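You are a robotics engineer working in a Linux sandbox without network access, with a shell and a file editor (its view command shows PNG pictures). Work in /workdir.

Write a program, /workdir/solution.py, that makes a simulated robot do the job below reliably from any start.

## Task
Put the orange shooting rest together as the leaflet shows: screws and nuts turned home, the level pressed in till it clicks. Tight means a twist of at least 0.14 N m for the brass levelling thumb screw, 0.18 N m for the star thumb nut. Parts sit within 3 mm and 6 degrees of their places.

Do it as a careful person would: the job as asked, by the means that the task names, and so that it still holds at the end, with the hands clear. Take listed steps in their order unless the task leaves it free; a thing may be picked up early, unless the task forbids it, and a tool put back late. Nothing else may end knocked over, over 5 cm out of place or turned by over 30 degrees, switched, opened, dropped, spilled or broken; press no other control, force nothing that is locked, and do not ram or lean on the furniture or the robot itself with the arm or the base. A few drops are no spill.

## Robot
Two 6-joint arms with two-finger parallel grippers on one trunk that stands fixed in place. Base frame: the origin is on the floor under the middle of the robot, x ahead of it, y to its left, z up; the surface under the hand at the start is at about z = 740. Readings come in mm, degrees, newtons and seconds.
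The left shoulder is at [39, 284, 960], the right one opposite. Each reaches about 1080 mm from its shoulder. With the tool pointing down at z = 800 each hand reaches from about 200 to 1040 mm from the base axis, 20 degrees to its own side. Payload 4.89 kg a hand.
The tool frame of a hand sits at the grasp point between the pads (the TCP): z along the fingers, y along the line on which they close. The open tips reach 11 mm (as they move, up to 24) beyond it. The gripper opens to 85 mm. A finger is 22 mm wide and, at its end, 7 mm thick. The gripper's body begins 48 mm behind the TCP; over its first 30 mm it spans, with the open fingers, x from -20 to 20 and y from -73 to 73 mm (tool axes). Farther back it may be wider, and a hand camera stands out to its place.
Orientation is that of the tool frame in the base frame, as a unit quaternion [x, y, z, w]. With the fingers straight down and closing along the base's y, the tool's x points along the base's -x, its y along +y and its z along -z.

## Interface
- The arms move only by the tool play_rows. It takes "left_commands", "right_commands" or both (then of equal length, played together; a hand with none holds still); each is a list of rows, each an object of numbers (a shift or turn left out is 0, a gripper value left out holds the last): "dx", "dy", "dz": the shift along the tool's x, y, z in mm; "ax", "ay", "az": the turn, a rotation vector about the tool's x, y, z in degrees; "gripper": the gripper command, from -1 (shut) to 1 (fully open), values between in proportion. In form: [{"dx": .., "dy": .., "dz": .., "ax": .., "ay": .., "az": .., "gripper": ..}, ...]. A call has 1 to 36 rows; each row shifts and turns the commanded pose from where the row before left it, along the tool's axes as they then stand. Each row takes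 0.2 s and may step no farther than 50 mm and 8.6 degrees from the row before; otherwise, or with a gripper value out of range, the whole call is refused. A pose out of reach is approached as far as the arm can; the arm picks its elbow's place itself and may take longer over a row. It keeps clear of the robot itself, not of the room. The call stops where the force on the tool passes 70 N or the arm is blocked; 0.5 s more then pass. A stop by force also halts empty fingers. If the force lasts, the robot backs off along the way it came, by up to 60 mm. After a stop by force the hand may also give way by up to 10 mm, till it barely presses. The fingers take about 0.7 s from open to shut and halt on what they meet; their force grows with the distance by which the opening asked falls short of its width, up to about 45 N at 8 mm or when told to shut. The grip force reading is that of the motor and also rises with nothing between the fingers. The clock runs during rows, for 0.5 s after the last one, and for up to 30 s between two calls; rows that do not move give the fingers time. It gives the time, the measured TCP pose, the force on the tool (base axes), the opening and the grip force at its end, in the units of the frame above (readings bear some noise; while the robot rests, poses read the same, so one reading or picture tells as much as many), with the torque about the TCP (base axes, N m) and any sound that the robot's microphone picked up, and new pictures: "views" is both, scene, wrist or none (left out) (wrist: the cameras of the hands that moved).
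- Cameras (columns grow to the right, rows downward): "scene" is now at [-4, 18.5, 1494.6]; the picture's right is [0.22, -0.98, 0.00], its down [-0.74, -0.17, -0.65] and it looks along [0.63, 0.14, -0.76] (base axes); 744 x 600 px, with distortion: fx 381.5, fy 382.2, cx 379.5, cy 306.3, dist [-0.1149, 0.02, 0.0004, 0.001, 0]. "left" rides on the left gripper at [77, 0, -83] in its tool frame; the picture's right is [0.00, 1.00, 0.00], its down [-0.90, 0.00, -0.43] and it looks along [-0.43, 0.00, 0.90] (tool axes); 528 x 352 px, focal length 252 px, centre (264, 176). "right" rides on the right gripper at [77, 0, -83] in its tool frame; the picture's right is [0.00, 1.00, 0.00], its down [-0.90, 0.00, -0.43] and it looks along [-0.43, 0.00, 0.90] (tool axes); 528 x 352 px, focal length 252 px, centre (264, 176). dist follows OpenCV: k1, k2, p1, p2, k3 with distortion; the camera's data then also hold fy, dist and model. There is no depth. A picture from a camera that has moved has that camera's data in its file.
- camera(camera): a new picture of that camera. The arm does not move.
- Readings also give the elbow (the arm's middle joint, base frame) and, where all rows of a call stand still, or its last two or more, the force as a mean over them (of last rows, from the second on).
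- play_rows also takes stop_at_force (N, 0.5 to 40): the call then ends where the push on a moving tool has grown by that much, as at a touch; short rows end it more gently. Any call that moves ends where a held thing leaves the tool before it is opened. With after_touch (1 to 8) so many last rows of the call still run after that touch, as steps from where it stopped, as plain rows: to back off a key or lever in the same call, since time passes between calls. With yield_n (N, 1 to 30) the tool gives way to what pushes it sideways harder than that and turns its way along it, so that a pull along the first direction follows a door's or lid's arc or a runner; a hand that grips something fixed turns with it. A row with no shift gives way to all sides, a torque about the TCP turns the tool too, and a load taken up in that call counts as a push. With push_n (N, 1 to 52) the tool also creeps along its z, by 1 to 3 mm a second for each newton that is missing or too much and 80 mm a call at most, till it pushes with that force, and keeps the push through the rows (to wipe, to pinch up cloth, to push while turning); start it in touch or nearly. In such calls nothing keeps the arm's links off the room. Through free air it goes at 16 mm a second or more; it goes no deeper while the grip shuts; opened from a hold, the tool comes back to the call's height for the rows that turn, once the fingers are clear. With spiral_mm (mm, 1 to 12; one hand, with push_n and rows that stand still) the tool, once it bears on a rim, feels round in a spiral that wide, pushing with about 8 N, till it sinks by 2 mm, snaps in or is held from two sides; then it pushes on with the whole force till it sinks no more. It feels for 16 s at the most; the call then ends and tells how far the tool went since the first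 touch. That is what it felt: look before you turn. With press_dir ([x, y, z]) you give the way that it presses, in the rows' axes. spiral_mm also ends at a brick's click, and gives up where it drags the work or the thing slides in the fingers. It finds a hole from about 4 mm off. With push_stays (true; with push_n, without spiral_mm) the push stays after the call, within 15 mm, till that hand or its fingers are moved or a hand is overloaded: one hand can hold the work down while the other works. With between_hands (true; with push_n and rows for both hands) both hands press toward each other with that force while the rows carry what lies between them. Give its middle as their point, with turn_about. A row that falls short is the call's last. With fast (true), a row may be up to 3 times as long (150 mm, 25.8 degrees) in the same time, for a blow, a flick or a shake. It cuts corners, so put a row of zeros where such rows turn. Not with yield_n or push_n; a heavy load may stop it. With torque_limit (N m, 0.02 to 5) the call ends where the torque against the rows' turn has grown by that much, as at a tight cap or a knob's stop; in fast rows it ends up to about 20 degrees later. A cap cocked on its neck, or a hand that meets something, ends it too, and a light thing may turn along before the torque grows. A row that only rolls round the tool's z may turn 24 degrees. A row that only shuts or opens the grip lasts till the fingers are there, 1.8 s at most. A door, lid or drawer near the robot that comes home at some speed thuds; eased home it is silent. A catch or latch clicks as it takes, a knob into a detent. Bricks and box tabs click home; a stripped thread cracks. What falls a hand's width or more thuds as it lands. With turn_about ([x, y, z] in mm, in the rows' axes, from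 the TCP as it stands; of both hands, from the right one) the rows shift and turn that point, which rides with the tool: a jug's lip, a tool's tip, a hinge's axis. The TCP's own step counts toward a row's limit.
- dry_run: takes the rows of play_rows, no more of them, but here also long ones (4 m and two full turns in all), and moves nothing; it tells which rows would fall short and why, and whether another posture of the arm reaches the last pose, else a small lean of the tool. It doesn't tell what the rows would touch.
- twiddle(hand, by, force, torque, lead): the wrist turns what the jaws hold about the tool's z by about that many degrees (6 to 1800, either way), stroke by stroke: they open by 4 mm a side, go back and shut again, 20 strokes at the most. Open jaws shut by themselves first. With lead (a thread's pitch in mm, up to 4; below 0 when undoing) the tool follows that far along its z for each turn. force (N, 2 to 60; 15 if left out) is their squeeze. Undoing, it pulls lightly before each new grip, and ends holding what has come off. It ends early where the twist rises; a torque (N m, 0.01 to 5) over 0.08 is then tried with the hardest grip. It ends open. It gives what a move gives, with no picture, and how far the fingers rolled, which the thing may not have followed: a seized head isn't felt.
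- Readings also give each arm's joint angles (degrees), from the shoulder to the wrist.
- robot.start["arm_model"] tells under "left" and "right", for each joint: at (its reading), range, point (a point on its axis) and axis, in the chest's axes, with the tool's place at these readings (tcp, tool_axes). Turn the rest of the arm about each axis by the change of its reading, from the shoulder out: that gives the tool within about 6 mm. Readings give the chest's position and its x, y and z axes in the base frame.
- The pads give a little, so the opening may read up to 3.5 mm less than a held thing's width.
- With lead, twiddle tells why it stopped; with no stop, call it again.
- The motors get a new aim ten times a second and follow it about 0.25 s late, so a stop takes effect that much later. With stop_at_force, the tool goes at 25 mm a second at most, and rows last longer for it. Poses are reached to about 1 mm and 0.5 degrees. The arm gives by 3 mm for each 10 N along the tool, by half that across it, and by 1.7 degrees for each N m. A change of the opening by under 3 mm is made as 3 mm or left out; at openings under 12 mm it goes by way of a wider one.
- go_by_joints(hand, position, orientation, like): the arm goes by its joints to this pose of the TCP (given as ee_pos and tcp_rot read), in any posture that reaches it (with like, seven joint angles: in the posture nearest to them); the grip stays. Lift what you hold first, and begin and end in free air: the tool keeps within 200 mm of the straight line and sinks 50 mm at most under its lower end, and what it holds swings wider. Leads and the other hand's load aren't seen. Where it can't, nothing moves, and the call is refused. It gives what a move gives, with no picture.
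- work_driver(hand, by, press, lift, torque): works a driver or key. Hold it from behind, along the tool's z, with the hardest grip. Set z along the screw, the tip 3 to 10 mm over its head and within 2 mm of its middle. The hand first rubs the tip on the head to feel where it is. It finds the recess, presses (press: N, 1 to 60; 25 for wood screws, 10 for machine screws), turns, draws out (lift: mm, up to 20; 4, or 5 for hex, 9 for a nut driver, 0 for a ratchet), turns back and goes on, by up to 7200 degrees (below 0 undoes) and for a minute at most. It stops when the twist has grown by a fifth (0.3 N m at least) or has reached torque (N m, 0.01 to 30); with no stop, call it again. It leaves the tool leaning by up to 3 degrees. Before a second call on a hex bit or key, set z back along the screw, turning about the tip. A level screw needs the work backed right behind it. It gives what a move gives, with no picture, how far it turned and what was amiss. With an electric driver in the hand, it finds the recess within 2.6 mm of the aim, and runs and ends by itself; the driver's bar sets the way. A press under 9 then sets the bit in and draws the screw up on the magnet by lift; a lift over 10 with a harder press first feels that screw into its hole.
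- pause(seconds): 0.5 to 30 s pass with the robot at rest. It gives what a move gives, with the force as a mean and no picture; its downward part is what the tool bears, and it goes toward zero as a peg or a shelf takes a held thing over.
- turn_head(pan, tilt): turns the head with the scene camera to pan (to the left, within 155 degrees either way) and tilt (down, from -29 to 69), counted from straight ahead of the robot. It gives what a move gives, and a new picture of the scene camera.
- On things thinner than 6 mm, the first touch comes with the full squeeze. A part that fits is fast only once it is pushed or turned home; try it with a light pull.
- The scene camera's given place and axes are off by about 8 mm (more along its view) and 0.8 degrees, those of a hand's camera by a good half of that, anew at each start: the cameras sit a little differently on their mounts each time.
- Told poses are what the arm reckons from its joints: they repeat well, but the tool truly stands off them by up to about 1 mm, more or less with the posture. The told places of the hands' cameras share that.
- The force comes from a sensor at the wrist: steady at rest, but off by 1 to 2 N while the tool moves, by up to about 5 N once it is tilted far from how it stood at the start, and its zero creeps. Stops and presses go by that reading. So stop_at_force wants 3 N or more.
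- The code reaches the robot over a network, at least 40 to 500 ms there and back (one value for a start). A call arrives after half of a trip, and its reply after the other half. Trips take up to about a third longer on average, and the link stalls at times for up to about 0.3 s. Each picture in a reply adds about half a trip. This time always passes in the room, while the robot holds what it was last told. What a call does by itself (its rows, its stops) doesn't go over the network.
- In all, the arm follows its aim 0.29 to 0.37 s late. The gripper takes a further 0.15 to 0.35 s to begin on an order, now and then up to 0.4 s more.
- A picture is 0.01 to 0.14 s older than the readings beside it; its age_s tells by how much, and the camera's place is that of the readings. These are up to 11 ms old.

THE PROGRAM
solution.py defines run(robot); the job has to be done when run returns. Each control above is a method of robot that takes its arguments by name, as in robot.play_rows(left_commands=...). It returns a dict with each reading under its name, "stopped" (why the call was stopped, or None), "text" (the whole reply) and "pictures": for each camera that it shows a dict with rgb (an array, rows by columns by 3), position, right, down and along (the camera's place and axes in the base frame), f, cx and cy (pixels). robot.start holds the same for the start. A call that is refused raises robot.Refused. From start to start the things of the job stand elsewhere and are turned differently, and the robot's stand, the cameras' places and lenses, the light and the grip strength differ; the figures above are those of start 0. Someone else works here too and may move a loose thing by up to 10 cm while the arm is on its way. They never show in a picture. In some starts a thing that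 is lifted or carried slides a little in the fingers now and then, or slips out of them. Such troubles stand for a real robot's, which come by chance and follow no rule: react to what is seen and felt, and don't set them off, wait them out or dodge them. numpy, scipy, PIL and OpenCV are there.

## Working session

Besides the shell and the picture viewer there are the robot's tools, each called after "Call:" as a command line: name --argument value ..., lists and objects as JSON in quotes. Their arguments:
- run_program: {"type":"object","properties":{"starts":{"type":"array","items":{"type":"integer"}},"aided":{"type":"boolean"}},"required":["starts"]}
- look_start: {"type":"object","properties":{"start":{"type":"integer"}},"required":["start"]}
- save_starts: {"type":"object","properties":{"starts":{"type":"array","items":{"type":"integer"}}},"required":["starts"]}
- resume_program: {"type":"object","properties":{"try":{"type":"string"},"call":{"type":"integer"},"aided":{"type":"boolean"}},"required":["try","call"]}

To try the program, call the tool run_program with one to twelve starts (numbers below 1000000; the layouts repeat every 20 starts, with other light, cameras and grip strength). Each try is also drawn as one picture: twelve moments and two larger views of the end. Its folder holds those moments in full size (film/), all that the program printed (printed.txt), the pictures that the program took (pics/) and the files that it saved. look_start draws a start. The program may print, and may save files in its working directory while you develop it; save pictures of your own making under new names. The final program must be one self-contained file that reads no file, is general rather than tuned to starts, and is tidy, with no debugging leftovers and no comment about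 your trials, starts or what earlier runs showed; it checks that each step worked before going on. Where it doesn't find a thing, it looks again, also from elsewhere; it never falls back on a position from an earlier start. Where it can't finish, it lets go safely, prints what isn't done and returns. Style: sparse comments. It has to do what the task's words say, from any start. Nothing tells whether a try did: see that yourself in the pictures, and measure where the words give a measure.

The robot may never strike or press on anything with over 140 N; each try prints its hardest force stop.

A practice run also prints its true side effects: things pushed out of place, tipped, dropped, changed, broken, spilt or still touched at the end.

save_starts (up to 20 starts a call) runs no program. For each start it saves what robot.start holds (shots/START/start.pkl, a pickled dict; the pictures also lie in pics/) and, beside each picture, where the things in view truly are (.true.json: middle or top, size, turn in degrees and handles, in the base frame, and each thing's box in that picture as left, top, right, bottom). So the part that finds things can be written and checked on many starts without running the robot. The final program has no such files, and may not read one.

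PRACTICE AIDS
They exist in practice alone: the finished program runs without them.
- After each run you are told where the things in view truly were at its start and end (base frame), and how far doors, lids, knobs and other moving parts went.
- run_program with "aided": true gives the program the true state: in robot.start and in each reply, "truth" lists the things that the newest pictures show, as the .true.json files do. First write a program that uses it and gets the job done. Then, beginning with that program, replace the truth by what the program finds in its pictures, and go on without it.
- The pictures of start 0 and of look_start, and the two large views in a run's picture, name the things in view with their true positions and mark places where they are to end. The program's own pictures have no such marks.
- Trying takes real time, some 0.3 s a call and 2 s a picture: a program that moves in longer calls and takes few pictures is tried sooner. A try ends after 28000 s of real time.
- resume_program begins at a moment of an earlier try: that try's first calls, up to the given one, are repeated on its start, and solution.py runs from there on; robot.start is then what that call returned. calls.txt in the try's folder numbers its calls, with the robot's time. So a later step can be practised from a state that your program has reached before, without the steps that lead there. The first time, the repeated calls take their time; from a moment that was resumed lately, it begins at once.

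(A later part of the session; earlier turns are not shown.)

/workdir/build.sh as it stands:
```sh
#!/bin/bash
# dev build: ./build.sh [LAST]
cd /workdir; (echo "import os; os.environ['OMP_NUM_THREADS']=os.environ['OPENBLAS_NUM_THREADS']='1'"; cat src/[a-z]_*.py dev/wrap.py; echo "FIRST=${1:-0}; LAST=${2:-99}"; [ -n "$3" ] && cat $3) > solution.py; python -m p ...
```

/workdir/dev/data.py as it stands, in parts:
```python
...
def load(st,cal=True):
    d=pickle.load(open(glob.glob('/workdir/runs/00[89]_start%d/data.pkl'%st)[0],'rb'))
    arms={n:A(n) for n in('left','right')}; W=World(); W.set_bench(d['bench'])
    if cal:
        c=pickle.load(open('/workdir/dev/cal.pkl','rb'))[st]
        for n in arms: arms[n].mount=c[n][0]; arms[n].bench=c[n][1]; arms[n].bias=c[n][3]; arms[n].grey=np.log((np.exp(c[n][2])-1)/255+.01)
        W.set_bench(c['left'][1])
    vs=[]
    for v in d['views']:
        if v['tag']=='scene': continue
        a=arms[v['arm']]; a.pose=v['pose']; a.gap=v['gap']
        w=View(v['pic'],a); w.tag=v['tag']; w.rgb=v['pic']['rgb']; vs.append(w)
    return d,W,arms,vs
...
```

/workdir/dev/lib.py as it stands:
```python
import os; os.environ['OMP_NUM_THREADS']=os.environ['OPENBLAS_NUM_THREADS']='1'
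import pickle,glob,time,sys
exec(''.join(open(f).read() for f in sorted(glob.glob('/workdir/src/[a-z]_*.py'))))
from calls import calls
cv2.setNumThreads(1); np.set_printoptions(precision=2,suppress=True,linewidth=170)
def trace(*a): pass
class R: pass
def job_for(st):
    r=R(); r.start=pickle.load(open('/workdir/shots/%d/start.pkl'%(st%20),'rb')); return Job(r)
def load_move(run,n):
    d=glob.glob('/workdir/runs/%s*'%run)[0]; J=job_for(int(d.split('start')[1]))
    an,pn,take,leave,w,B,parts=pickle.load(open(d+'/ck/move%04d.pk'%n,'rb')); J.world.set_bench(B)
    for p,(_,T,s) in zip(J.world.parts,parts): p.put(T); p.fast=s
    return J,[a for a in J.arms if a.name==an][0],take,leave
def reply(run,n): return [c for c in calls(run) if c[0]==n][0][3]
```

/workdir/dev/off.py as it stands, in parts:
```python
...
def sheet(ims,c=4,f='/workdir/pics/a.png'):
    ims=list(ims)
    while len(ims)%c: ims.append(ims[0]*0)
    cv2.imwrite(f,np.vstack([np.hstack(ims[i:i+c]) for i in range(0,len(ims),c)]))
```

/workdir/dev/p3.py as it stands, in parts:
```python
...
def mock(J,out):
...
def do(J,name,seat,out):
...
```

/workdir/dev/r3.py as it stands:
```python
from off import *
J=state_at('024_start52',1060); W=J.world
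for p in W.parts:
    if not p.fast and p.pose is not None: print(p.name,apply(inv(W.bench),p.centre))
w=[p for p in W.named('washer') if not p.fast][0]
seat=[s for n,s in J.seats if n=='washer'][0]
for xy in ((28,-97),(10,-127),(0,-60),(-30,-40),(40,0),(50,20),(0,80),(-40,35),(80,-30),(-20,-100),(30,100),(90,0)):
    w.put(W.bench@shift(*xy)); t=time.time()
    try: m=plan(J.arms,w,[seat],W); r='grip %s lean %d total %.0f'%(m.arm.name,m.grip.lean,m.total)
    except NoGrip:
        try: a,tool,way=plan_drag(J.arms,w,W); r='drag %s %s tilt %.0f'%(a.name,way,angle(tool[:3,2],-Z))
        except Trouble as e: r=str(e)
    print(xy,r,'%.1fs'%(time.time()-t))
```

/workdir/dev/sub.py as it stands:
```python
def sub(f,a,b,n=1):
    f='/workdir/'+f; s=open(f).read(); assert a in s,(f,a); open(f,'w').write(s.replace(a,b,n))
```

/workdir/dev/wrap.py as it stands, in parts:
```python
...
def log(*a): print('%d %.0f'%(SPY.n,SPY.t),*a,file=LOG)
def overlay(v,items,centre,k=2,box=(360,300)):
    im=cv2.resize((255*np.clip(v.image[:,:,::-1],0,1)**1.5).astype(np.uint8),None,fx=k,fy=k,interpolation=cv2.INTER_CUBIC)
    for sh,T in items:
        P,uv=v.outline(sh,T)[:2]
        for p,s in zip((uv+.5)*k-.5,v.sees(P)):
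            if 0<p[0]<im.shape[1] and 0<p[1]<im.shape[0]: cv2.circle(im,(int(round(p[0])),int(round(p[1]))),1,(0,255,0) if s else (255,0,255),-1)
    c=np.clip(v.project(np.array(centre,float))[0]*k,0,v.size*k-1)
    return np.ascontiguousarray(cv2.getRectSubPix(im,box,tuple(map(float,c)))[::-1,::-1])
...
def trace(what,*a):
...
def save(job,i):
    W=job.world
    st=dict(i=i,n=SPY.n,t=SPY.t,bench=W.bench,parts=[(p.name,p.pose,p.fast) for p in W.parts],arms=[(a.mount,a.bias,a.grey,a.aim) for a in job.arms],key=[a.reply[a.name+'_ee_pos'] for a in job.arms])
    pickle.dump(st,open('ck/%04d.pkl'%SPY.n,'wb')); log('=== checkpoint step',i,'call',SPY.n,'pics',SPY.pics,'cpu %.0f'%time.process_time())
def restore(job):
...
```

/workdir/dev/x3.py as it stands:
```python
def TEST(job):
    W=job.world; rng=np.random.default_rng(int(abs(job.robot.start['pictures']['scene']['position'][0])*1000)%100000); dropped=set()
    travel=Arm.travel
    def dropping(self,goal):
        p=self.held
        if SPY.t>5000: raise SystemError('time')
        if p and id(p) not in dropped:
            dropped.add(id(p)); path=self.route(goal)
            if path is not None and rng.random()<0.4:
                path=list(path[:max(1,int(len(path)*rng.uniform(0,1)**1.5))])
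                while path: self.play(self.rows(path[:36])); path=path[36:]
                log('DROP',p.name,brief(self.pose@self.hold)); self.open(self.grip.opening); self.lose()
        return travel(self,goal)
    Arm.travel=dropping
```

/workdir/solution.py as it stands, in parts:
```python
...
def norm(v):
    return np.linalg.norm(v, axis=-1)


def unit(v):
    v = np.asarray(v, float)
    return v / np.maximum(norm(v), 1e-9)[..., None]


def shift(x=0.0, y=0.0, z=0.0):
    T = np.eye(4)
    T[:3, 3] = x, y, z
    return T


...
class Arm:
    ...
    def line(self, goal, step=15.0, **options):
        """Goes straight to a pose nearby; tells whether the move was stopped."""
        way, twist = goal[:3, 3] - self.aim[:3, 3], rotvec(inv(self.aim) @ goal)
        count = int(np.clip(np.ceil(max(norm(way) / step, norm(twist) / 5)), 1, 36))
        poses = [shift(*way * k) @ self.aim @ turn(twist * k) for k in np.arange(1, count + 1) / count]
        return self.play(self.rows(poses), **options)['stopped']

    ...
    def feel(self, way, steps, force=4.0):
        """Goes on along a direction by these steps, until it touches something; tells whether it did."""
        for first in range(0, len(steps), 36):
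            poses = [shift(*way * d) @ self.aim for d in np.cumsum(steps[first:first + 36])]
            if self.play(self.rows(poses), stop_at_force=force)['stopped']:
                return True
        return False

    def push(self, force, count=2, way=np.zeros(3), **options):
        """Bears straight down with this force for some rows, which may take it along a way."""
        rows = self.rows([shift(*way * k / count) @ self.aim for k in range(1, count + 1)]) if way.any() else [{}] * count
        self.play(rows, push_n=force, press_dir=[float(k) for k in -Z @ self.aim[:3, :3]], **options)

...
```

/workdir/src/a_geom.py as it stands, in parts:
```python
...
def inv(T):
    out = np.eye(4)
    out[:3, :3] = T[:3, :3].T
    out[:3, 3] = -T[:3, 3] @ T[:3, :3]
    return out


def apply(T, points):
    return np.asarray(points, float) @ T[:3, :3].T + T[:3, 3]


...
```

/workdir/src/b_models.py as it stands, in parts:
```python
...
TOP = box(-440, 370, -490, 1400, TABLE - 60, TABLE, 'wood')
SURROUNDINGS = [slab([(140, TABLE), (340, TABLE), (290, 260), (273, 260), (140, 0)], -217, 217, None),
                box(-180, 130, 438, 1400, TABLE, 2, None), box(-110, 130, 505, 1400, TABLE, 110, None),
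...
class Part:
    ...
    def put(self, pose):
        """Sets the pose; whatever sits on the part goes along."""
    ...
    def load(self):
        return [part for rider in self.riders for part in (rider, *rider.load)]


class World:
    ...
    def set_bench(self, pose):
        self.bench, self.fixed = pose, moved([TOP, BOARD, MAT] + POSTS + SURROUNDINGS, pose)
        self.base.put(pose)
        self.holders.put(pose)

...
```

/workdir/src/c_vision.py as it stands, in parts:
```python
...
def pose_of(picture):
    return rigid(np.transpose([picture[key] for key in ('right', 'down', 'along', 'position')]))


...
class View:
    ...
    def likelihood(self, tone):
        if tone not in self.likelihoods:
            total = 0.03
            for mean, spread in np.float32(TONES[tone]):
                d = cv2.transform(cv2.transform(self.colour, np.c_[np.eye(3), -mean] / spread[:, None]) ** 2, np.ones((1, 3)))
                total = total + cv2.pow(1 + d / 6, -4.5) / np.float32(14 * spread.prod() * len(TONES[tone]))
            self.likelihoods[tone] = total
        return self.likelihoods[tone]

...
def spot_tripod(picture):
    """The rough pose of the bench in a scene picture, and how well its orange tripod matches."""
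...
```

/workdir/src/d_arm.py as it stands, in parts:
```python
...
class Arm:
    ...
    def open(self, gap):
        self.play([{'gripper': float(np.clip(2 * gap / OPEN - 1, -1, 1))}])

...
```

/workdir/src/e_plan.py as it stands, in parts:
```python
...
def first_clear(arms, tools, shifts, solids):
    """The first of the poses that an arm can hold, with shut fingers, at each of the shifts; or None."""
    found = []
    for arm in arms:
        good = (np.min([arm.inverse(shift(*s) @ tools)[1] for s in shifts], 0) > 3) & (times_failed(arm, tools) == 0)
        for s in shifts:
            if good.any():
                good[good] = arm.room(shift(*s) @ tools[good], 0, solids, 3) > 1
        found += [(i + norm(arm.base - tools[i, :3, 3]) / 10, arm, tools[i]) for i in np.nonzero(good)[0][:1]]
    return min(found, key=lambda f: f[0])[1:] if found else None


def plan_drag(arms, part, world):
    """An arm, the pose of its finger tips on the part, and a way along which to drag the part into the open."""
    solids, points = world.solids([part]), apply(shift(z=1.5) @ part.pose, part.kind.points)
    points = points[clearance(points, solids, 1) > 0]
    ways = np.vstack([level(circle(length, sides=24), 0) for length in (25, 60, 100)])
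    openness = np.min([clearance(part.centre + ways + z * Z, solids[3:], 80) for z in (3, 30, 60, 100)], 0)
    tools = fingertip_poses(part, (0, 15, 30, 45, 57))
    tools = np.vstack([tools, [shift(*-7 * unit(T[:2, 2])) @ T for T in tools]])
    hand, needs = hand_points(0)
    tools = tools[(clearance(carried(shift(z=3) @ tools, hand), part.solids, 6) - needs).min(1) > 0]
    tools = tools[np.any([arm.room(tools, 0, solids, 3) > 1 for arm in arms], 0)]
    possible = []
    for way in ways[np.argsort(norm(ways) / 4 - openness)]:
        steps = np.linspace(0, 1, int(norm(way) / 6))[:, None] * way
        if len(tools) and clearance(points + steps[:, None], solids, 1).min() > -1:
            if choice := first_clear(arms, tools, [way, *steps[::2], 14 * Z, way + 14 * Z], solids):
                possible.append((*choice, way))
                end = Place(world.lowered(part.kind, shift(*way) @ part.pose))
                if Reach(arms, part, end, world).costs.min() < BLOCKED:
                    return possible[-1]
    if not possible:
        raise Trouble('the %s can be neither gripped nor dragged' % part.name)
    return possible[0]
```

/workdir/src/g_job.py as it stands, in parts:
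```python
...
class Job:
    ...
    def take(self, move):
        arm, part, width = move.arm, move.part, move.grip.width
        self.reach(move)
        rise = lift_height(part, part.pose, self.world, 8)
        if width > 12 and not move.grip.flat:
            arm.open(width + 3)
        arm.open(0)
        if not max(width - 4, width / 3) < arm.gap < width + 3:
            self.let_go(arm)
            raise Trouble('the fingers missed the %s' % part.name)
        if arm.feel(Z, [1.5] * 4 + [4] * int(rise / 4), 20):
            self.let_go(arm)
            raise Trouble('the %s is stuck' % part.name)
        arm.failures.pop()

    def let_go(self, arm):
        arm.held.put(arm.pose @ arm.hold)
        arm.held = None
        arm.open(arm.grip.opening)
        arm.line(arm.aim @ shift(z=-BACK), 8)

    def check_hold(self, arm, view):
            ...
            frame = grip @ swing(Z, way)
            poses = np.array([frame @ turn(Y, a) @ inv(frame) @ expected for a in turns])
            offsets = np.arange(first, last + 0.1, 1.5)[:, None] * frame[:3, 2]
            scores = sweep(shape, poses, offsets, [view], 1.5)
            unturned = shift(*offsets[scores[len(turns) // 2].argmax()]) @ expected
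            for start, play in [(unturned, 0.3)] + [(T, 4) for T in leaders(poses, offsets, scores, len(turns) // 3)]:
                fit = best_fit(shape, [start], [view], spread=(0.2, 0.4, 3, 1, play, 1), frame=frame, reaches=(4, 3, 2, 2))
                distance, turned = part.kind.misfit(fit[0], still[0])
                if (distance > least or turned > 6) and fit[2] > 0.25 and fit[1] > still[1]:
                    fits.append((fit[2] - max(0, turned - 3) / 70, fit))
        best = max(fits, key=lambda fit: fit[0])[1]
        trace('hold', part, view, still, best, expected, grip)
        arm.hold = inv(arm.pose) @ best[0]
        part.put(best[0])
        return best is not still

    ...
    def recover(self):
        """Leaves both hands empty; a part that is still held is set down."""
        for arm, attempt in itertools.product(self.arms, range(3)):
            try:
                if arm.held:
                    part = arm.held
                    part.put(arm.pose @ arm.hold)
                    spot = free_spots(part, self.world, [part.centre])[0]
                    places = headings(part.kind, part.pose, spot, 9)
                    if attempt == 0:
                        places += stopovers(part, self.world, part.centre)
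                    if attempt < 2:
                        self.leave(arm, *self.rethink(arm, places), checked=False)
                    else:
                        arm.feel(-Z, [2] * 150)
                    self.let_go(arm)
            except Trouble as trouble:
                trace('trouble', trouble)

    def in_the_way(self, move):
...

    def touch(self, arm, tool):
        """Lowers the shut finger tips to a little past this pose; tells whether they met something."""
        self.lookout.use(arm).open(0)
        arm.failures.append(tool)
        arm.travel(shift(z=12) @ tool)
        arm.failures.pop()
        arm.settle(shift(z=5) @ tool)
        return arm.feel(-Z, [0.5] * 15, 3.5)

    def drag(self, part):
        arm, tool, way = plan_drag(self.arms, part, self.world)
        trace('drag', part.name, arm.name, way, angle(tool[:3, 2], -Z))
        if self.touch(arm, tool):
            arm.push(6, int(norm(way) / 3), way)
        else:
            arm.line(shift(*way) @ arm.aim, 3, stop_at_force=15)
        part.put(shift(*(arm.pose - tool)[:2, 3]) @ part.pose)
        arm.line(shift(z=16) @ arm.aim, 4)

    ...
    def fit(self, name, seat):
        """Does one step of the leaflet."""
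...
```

View /workdir/pics/a.png

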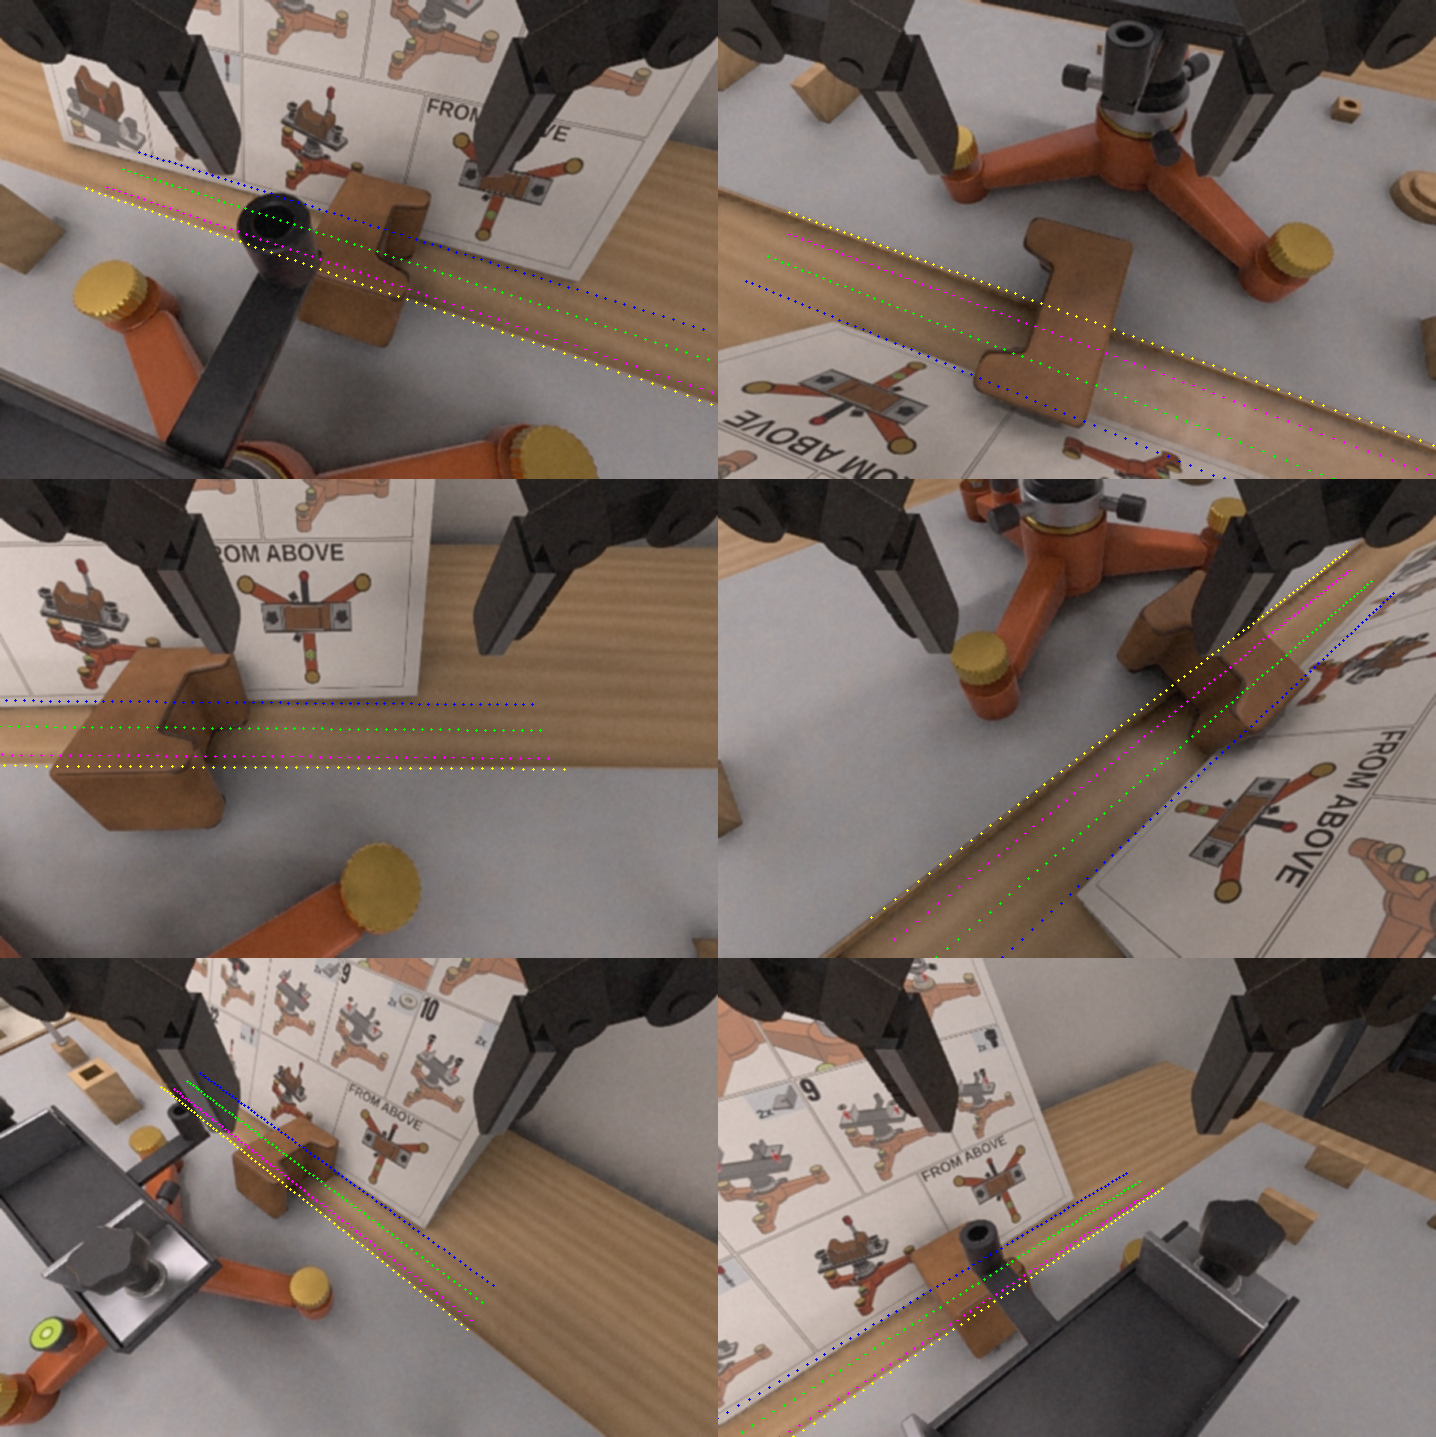

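```bash
cd /workdir && cat > dev/s2.py <<'E'
from off import *
ims=[]
for s in range(20):
    J=job_for(s); p=J.robot.start['pictures']['scene']; B,m=spot_tripod(p)
    st=2.0
    g=np.stack(np.meshgrid(np.arange(420,60,-st),np.arange(340,-340,-st),[-12.],indexing='ij'),-1)[:,:,0]
    local=apply(inv(pose_of(p)),apply(B,g)); lens=np.array([[p['f'],0,p['cx']],[0,p.get('fy',p['f']),p['cy']],[0,0,1]])
    uv=cv2.projectPoints(local.reshape(-1,3),np.zeros(3),np.zeros(3),lens,np.array(p.get('dist',[0.]*5)))[0].reshape(*g.shape[:2],2)
    im=np.ascontiguousarray(cv2.remap(p['rgb'],uv[...,0].astype('f'),uv[...,1].astype('f'),cv2.INTER_CUBIC)[...,::-1])
    for x,col in ((128,(0,255,255)),(180,(255,0,0))): im[int((420-x)/st),::4]=col
    for y in (-217,217): im[::4,int((340-y)/st)]=(255,0,255)
    cv2.putText(im,'%d yaw %.0f'%(s,np.degrees(np.arctan2(B[1,0],B[0,0]))),(3,14),0,.5,(0,0,255),1); ims.append(im)
sheet(ims,4)
E
cd dev && python s2.py | cut -c1-260
```

```text
(no output)
```

View /workdir/pics/a.png

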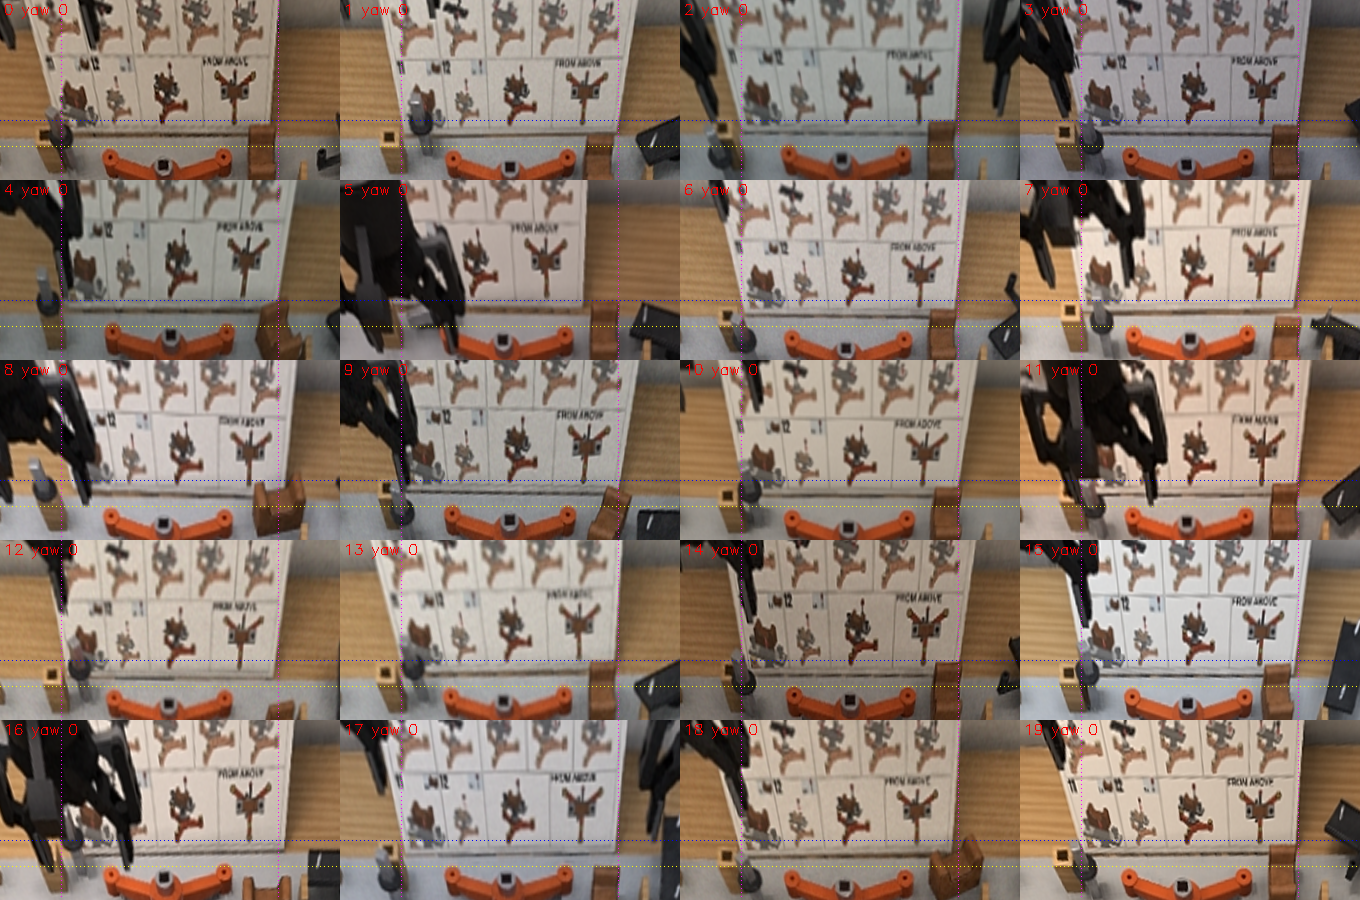

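```bash
cd /workdir && cp -r src /tmp/src_ctx_start && cat > /tmp/ed.py <<'E'
import sys; sys.path.insert(0,'/workdir/dev')
from sub import sub
sub('src/b_models.py',"(273, 260), (140, 0)], -217, 217, None)","(273, 260), (140, 0)], -290, 290, None)")
sub('src/c_vision.py',"""            self.likelihoods[tone] = total
        return self.likelihoods[tone]""","""            self.likelihoods[tone] = total.astype(np.float16)
        return self.likelihoods[tone].astype(np.float32)""")
sub('src/g_job.py','''    def touch(self, arm, tool):
        """Lowers the shut finger tips to a little past this pose; tells whether they met something."""''','''    def touch(self, arm, tool, past=3):
        """Lowers the shut finger tips to so far past this pose; tells whether they met something."""''')
sub('src/g_job.py',"return arm.feel(-Z, [0.5] * 15, 3.5)","return arm.feel(-Z, [0.5] * 2 * (5 + past), 3.5)")
sub('src/g_job.py',"""        if self.touch(arm, tool):
            arm.push(6, int(norm(way) / 3), way)
        else:
            arm.line(shift(*way) @ arm.aim, 3, stop_at_force=15)
        part.put(shift(*(arm.pose - tool)[:2, 3]) @ part.pose)
        arm.line(shift(z=16) @ arm.aim, 4)""","""        touched = self.touch(arm, tool, 13)
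        arm.failures.append(tool)
        if touched:
            arm.push(6, int(norm(way) / 3), way)
        else:
            arm.line(shift(*way) @ arm.aim, 3, stop_at_force=15)
        part.put(shift(*(arm.pose - tool)[:2, 3]) @ part.pose)
        arm.line(shift(z=14 + (tool - arm.aim)[2, 3]) @ arm.aim, 4)""")
sub('src/e_plan.py',"""    tools = fingertip_poses(part, (0, 15, 30, 45, 57))
    tools = np.vstack([tools, [shift(*-7 * unit(T[:2, 2])) @ T for T in tools]])
""","""    tools = np.array([shift(*-back * unit(T[:2, 2] + T[:2, 0] / 100)) @ T
                      for T in fingertip_poses(part, (0, 15, 30, 45, 57)) for back in (0, 7)])
""")
sub('src/e_plan.py',"found += [(i + norm(arm.base - tools[i, :3, 3]) / 10, arm, tools[i])","found += [(i + norm(arm.base - tools[i, :3, 3]) / 5, arm, tools[i])")
sub('src/g_job.py',"""                    self.let_go(arm)
            except Trouble as trouble:
                trace('trouble', trouble)""","""                    self.let_go(arm)
            except Trouble as trouble:
                print('Could not set a part down, because %s.' % trouble)""")
sub('src/g_job.py',"""                trace('trouble', trouble)
                losses""","""                print('A setback: %s.' % trouble)
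                losses""")
sub('src/g_job.py',"if (distance > least or turned > 6) and fit[2] > 0.25 and fit[1] > still[1]:","if (distance > least or turned > 6) and fit[2] > (0.25 if turned < 4 else 0.33) and fit[1] > still[1]:")
sub('dev/wrap.py',"def overlay(v,items","_print=print\ndef print(*a,**k):\n    if 'file' in k: _print(*a,**k)\n    else: _print(*a); log('TROUBLE',*a)\ndef overlay(v,items")
sub('dev/wrap.py',"'cpu %.0f'%time.process_time())","'cpu %.0f'%time.process_time(),'rss %.0f'%(__import__('resource').getrusage(0).ru_maxrss/1024))")
E
python /tmp/ed.py && cat > final.sh <<'E'
#!/bin/bash
cd /workdir; cat src/[a-z]_*.py | grep -vE '^\s*trace\(' > solution.py; python -m py_compile solution.py && echo built; python -m pyflakes solution.py 2>/dev/null; awk 'length>125' solution.py | wc -l; wc -l solution.py
E
chmod +x final.sh; ./final.sh; cat dev/p3.py; cd dev; python r3.py
```

```text
built
3
2094 solution.py
from lib import *
from data import kind_of
fits=pickle.load(open('fits.pkl','rb'))
def world_for(st):
    J=job_for(st); W=J.world; W.set_bench(pickle.load(open('cal.pkl','rb'))[st]['left'][1]); B=W.bench; F=dict(fits)
    for p in W.parts[2:]:
        for (s,key),T in list(F.items()):
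            if s==st and kind_of(key[0])==p.name: p.put(T); del F[s,key]; break
        if p.pose is None: p.put(B@shift(*STANDS[p.name][sum(q.pose is not None and q.name==p.name for q in W.parts)][:3]))
    return J
def mock(J,out):
    W=J.world
    def find(part,*a,**k): part.views=[1]
    def go(arm,T):
        if arm.route(T) is None: raise Trouble('no route')
        arm.pose=arm.aim=T
    def take(m):
        a=m.arm; a.failures.append(m.take); a.pose=a.home; a.gap=m.grip.opening; go(a,m.take@shift(z=-BACK)); a.failures.pop()
        a.held,a.hold,a.grip,a.gap=m.part,inv(m.take)@m.part.pose,m.grip,m.grip.width; a.pose=shift(z=lift_height(m.part,m.part.pose,W,8)+6)@m.take
        out.append('%s %s w%.0f l%d t%.0f>%.0f%s'%(m.part.name[:3],a.name[0],m.grip.width,m.grip.lean,angle(m.take[:3,2],-Z),angle(m.leave[:3,2],-Z),'' if m.place.parent else ' lay'))
    def leave(a,place,tool,checked=True):
        a.failures.append(tool); hover=max(place.depth+8,lift_height(a.held,place.pose,W,6))
        try: go(a,shift(z=hover-place.drop)@tool)
        except Trouble: a.held=None; raise
        a.failures.pop(); a.pose=shift(z=-place.drop)@tool
    def let_go(a): a.held.put(a.pose@a.hold); a.held=None
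    J.lookout.find=find; J.take=take; J.leave=leave; J.let_go=let_go
def do(J,name,seat,out):
    for i in range(4):
        try:
            p=J.choose(name,seat); a=J.bring(p,[seat]); ax=a.grip.axial; J.let_go(a)
            if name in THREADS and not ax:
                r=Reach(J.arms,p,Place(seat.pose,turned=True),J.world); out.append('axial %.0f'%r.costs.min())
            break
        except Trouble as e: out.append('!!%s'%e)
    p.put(seat.pose); p.fast=True; seat.parent.riders.append(p)
if __name__=='__main__':
  for st in map(int,sys.argv[1:]):
    J=world_for(st); out=[]; mock(J,out); t=time.time(); worst=0
    for name,seat in J.seats:
        n=len(out); t1=time.time(); do(J,name,seat,out); worst=max(worst,time.time()-t1)
        if len(out)==n+1: out[-1]=out[-1].split()[0]+':'+out[-1].split()[1]+out[-1].split()[-1]
        else: out[n:]=['{'+' | '.join(out[n:])+'}']
    print(st,' '.join(out),'%.0fs worst %.0f'%(time.time()-t,worst),flush=True)
washer [ -80.15 -384.56   13.23]
washer [ 15.14 -80.41   1.65]
nut [-212.89  230.81    9.36]
nut [-116.65  283.97   22.06]
bag [ -55.36 -226.33   24.77]
pin [ 85.1  345.53  61.83]
(28, -97) drag right [-86.97 -50.21   0.  ] tilt 45 4.0s
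(10, -127) drag right [ 30.13 -52.18   0.  ] tilt 0 2.9s
(0, -60) drag right [-86.97 -50.21   0.  ] tilt 45 3.8s
(-30, -40) drag right [-58.2 -15.6   0. ] tilt 45 4.4s
(40, 0) the washer can be neither gripped nor dragged 3.4s
(50, 20) the washer can be neither gripped nor dragged 3.5s
(0, 80) drag left [15.6 58.2  0. ] tilt 45 5.2s
(-40, 35) drag left [-42.61  42.61   0.  ] tilt 45 3.7s
(80, -30) drag right [ 21.74 -12.55   0.  ] tilt 30 4.0s
(-20, -100) drag right [-86.97 -50.21   0.  ] tilt 30 3.0s
(30, 100) drag left [-30.13  52.18   0.  ] tilt 45 3.0s
(90, 0) drag right [ 12.55 -21.74   0.  ] tilt 45 5.5s
```

```bash
cd /workdir/dev && (timeout 560 python p3.py 0 1 2 3 4 5 6 7 8 9 > /tmp/pa.txt 2>&1 & timeout 560 python p3.py 10 11 12 13 14 15 16 17 18 19 > /tmp/pb.txt 2>&1; wait); cat /tmp/pa.txt /tmp/pb.txt | sed -E 's/\{[^}!]*\}/{}/g' | cut -c1-260
```

```text
0 {} {} {} lev:lt1>0 rin:lt0>0 whe:lt0>0 col:lt1>0 cra:rt14>0 jaw:lt19>0 {} was:rt0>0 was:rt0>0 nut:lt0>0 nut:lt1>0 bag:lt1>0 pin:lt0>0 11s worst 2
1 {} {} {} lev:lt15>15 rin:lt1>0 whe:lt1>0 col:lt1>0 cra:rt4>0 jaw:lt14>0 jaw:rt14>15 was:rt2>0 was:rt1>0 nut:lt0>0 nut:rt1>0 bag:rt1>0 pin:lt0>0 18s worst 4
Traceback (most recent call last):
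  File "/workdir/dev/p3.py", line 39, in <module>
    J=world_for(st); out=[]; mock(J,out); t=time.time(); worst=0
  File "/workdir/dev/p3.py", line 5, in world_for
    J=job_for(st); W=J.world; W.set_bench(pickle.load(open('cal.pkl','rb'))[st]['left'][1]); B=W.bench; F=dict(fits)
                                          ~~~~~~~~~~~~~~~~~~~~~~~~~~~~~~~~~^^^^
KeyError: 2
10 {} {} {} lev:lt16>15 rin:lt1>0 whe:lt0>0 col:lt0>0 cra:rt3>0 jaw:rt6>15 jaw:rt24>30 was:rt2>0 was:rt3>0 nut:rt0>0 nut:rt1>0 bag:rt1>0 pin:lt0>0 23s worst 5
Traceback (most recent call last):
  File "/workdir/dev/p3.py", line 39, in <module>
    J=world_for(st); out=[]; mock(J,out); t=time.time(); worst=0
  File "/workdir/dev/p3.py", line 5, in world_for
    J=job_for(st); W=J.world; W.set_bench(pickle.load(open('cal.pkl','rb'))[st]['left'][1]); B=W.bench; F=dict(fits)
                                          ~~~~~~~~~~~~~~~~~~~~~~~~~~~~~~~~~^^^^
KeyError: 11
```

```bash
cd /workdir/dev && cat > p8.py <<'E'
from p3 import *
best={}
for d in sorted(glob.glob('/workdir/runs/02[0-5]*')):
    ck=sorted(glob.glob(d+'/ck/0*.pkl'))
    if ck:
        st=pickle.load(open(ck[0],'rb'))
        if st['i']==0 and all(T is not None for _,T,_ in st['parts']): best[int(d.split('start')[1])%20]=st
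for s in sorted(best):
    if s%2!=int(sys.argv[1]): continue
    st=best[s]; J=job_for(s); J.world.set_bench(st['bench'])
    for p,(_,T,f) in zip(J.world.parts,st['parts']): p.put(T)
    out=[]; mock(J,out); t=time.time(); worst=0
    for name,seat in J.seats:
        n=len(out); t1=time.time(); do(J,name,seat,out); worst=max(worst,time.time()-t1)
        if len(out)==n+1: out[-1]=out[-1].split()[0]+':'+out[-1].split()[1]+out[-1].split()[-1]
        else: out[n:]=['{%d%s}'%(len(out)-n,' '.join(o for o in out[n:] if '!!' in o))]
    print(s,' '.join(out),'%.0fs worst %.0f'%(time.time()-t,worst),flush=True)
E
(timeout 560 python p8.py 0 > /tmp/pa.txt 2>&1 & timeout 560 python p8.py 1 > /tmp/pb.txt 2>&1; wait); cat /tmp/pa.txt /tmp/pb.txt | cut -c1-260
```

```text
0 {2} {2} {2} lev:lt5>0 rin:lt0>0 whe:lt0>0 col:lt1>0 cra:rt13>0 jaw:lt14>15 {2} was:rt1>0 was:rt1>0 nut:lt1>0 nut:lt1>0 bag:lt1>0 pin:lt0>0 12s worst 2
2 {2} {2} {3} lev:lt3>0 rin:lt1>0 whe:lt1>0 col:lt0>0 cra:rt7>15 jaw:lt18>15 jaw:rt15>15 was:lt1>0 was:rt1>0 nut:lt2>0 nut:lt2>0 bag:lt1>0 pin:lt0>0 17s worst 7
4 {2} {2} {3} lev:lt3>0 rin:lt1>0 whe:lt1>0 col:lt16>15 cra:rt1>0 jaw:rt25>15 {2} was:rt16>15 was:rt1>0 nut:lt0>0 nut:rt1>0 bag:rt1>0 pin:lt30>30 26s worst 7
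6 {2} {2} {3} lev:lt15>15 rin:lt1>0 whe:lt0>0 col:lt0>0 cra:rt1>0 jaw:rt7>15 jaw:rt14>15 was:rt1>0 was:rt2>0 nut:lt2>0 {3} bag:rt1>0 pin:lt1>0 28s worst 6
8 {2} {2} {3} lev:lt1>0 rin:lt1>0 whe:lt1>0 col:lt0>0 cra:rt4>0 jaw:lt1>0 jaw:rt0>0 was:lt2>0 was:rt1>0 nut:lt1>0 nut:rt1>0 bag:lt15>15 pin:lt1>0 14s worst 3
10 {2} {2} {3} lev:lt15>15 rin:lt1>0 whe:lt0>0 col:lt0>0 cra:rt3>0 jaw:rt6>15 jaw:rt25>30 was:rt1>0 was:rt1>0 nut:rt0>0 nut:rt1>0 bag:rt2>0 pin:lt0>0 22s worst 5
12 {3} {2} {3} lev:lt3>0 rin:lt1>0 whe:lt0>0 col:lt1>0 cra:rt6>0 jaw:lt1>0 jaw:rt0>0 was:rt3>0 was:rt5>0 nut:lt1>0 nut:lt2>0 bag:rt2>0 pin:lt1>0 18s worst 7
14 {2} {2} {2} {2} rin:lt1>0 whe:lt1>0 col:lt2>0 cra:rt5>0 jaw:lt1>0 jaw:rt0>0 was:rt1>0 was:rt3>0 nut:lt1>0 nut:rt3>0 bag:rt1>0 pin:lt15>15 20s worst 11
16 {2} {2} {3} lev:lt4>0 rin:lt1>0 whe:lt0>0 col:lt0>0 cra:rt15>15 jaw:lt1>0 jaw:rt1>0 was:lt1>0 was:rt1>0 nut:lt2>0 nut:lt1>0 bag:lt1>0 pin:lt0>0 12s worst 3
18 {2} {2} {2} lev:lt2>0 rin:lt1>0 whe:lt1>0 col:lt0>0 cra:rt7>0 jaw:lt0>0 jaw:rt15>15 was:rt1>0 was:rt1>0 nut:lt1>0 nut:lt1>0 bag:lt1>0 pin:lt0>0 14s worst 3
1 {2} {2} {3} lev:lt11>15 rin:lt1>0 whe:lt0>0 col:lt0>0 cra:rt4>0 jaw:lt13>0 jaw:rt14>15 was:rt1>0 was:rt1>0 nut:lt1>0 nut:rt1>0 bag:rt1>0 pin:lt0>0 20s worst 4
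3 {2} {2} {3} lev:lt3>0 rin:lt1>0 whe:lt1>0 col:lt0>0 cra:rt5>0 jaw:lt12>0 jaw:rt1>0 was:rt1>0 was:rt2>0 nut:lt0>0 nut:rt2>0 bag:rt2>0 pin:lt1>0 16s worst 4
5 {2} {2} {2} lev:lt3>0 rin:lt1>0 whe:lt0>0 {2} cra:rt5>0 jaw:lt0>0 jaw:rt21>0 was:lt1>0 was:rt1>0 nut:lt1>0 nut:lt1>0 bag:lt1>0 pin:lt0>0 12s worst 2
7 {2} {2} {2} lev:lt3>0 rin:lt0>0 whe:lt0>0 col:lt0>0 cra:rt27>0 jaw:rt0>0 jaw:rt17>0 was:rt2>0 was:rt2>0 nut:lt1>0 nut:lt0>0 bag:rt1>0 pin:lt15>15 11s worst 3
9 {2} {2} {3} {2} rin:lt0>0 whe:lt1>0 col:lt1>0 cra:rt1>0 jaw:lt15>0 jaw:rt17>0 was:rt4>0 was:rt4>0 nut:lt1>0 nut:lt2>0 bag:rt2>0 pin:lt1>0 23s worst 11
11 {2} {2} {2} lev:lt4>0 rin:lt1>0 whe:lt1>0 col:lt0>0 cra:rt0>0 jaw:rt1>0 {2} was:rt0>0 was:rt2>0 nut:lt1>0 nut:rt2>0 bag:rt1>0 pin:lt0>0 11s worst 2
13 {2} {2} {2} lev:lt3>0 rin:lt1>0 whe:lt0>0 col:lt0>0 cra:rt5>0 jaw:lt5>15 jaw:rt0>0 was:lt3>0 was:rt1>0 nut:lt0>0 nut:lt1>0 bag:lt1>0 pin:lt0>0 12s worst 2
15 {2} {2} {3} lev:rt1>0 rin:lt0>0 whe:lt0>0 col:lt6>0 cra:rt4>0 jaw:rt17>0 jaw:rt3>30 was:rt2>0 was:rt1>0 nut:lt1>0 nut:lt1>0 bag:rt2>0 pin:lt0>0 28s worst 8
17 scr:lt2>0 {3} {3} lev:lt1>0 rin:lt0>0 whe:lt1>0 col:lt0>0 cra:rt1>0 jaw:rt14>15 jaw:rt18>0 was:rt17>15 was:rt4>0 nut:lt1>0 {3} bag:rt1>0 pin:lt14>15 26s worst 7
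19 {2} {2} {3} lev:lt2>0 rin:lt1>0 whe:lt0>0 col:lt0>0 cra:rt0>0 jaw:lt0>0 jaw:rt14>15 was:rt2>0 was:rt1>0 nut:lt1>0 nut:lt1>0 bag:lt1>0 pin:lt0>0 24s worst 6
```

```bash
cd /workdir && ./build.sh && df -h /workdir | tail -1 && du -sh runs
```

```text
built
/dev/vda        252G  6.7G   75G   9% /
5.1G	runs
```

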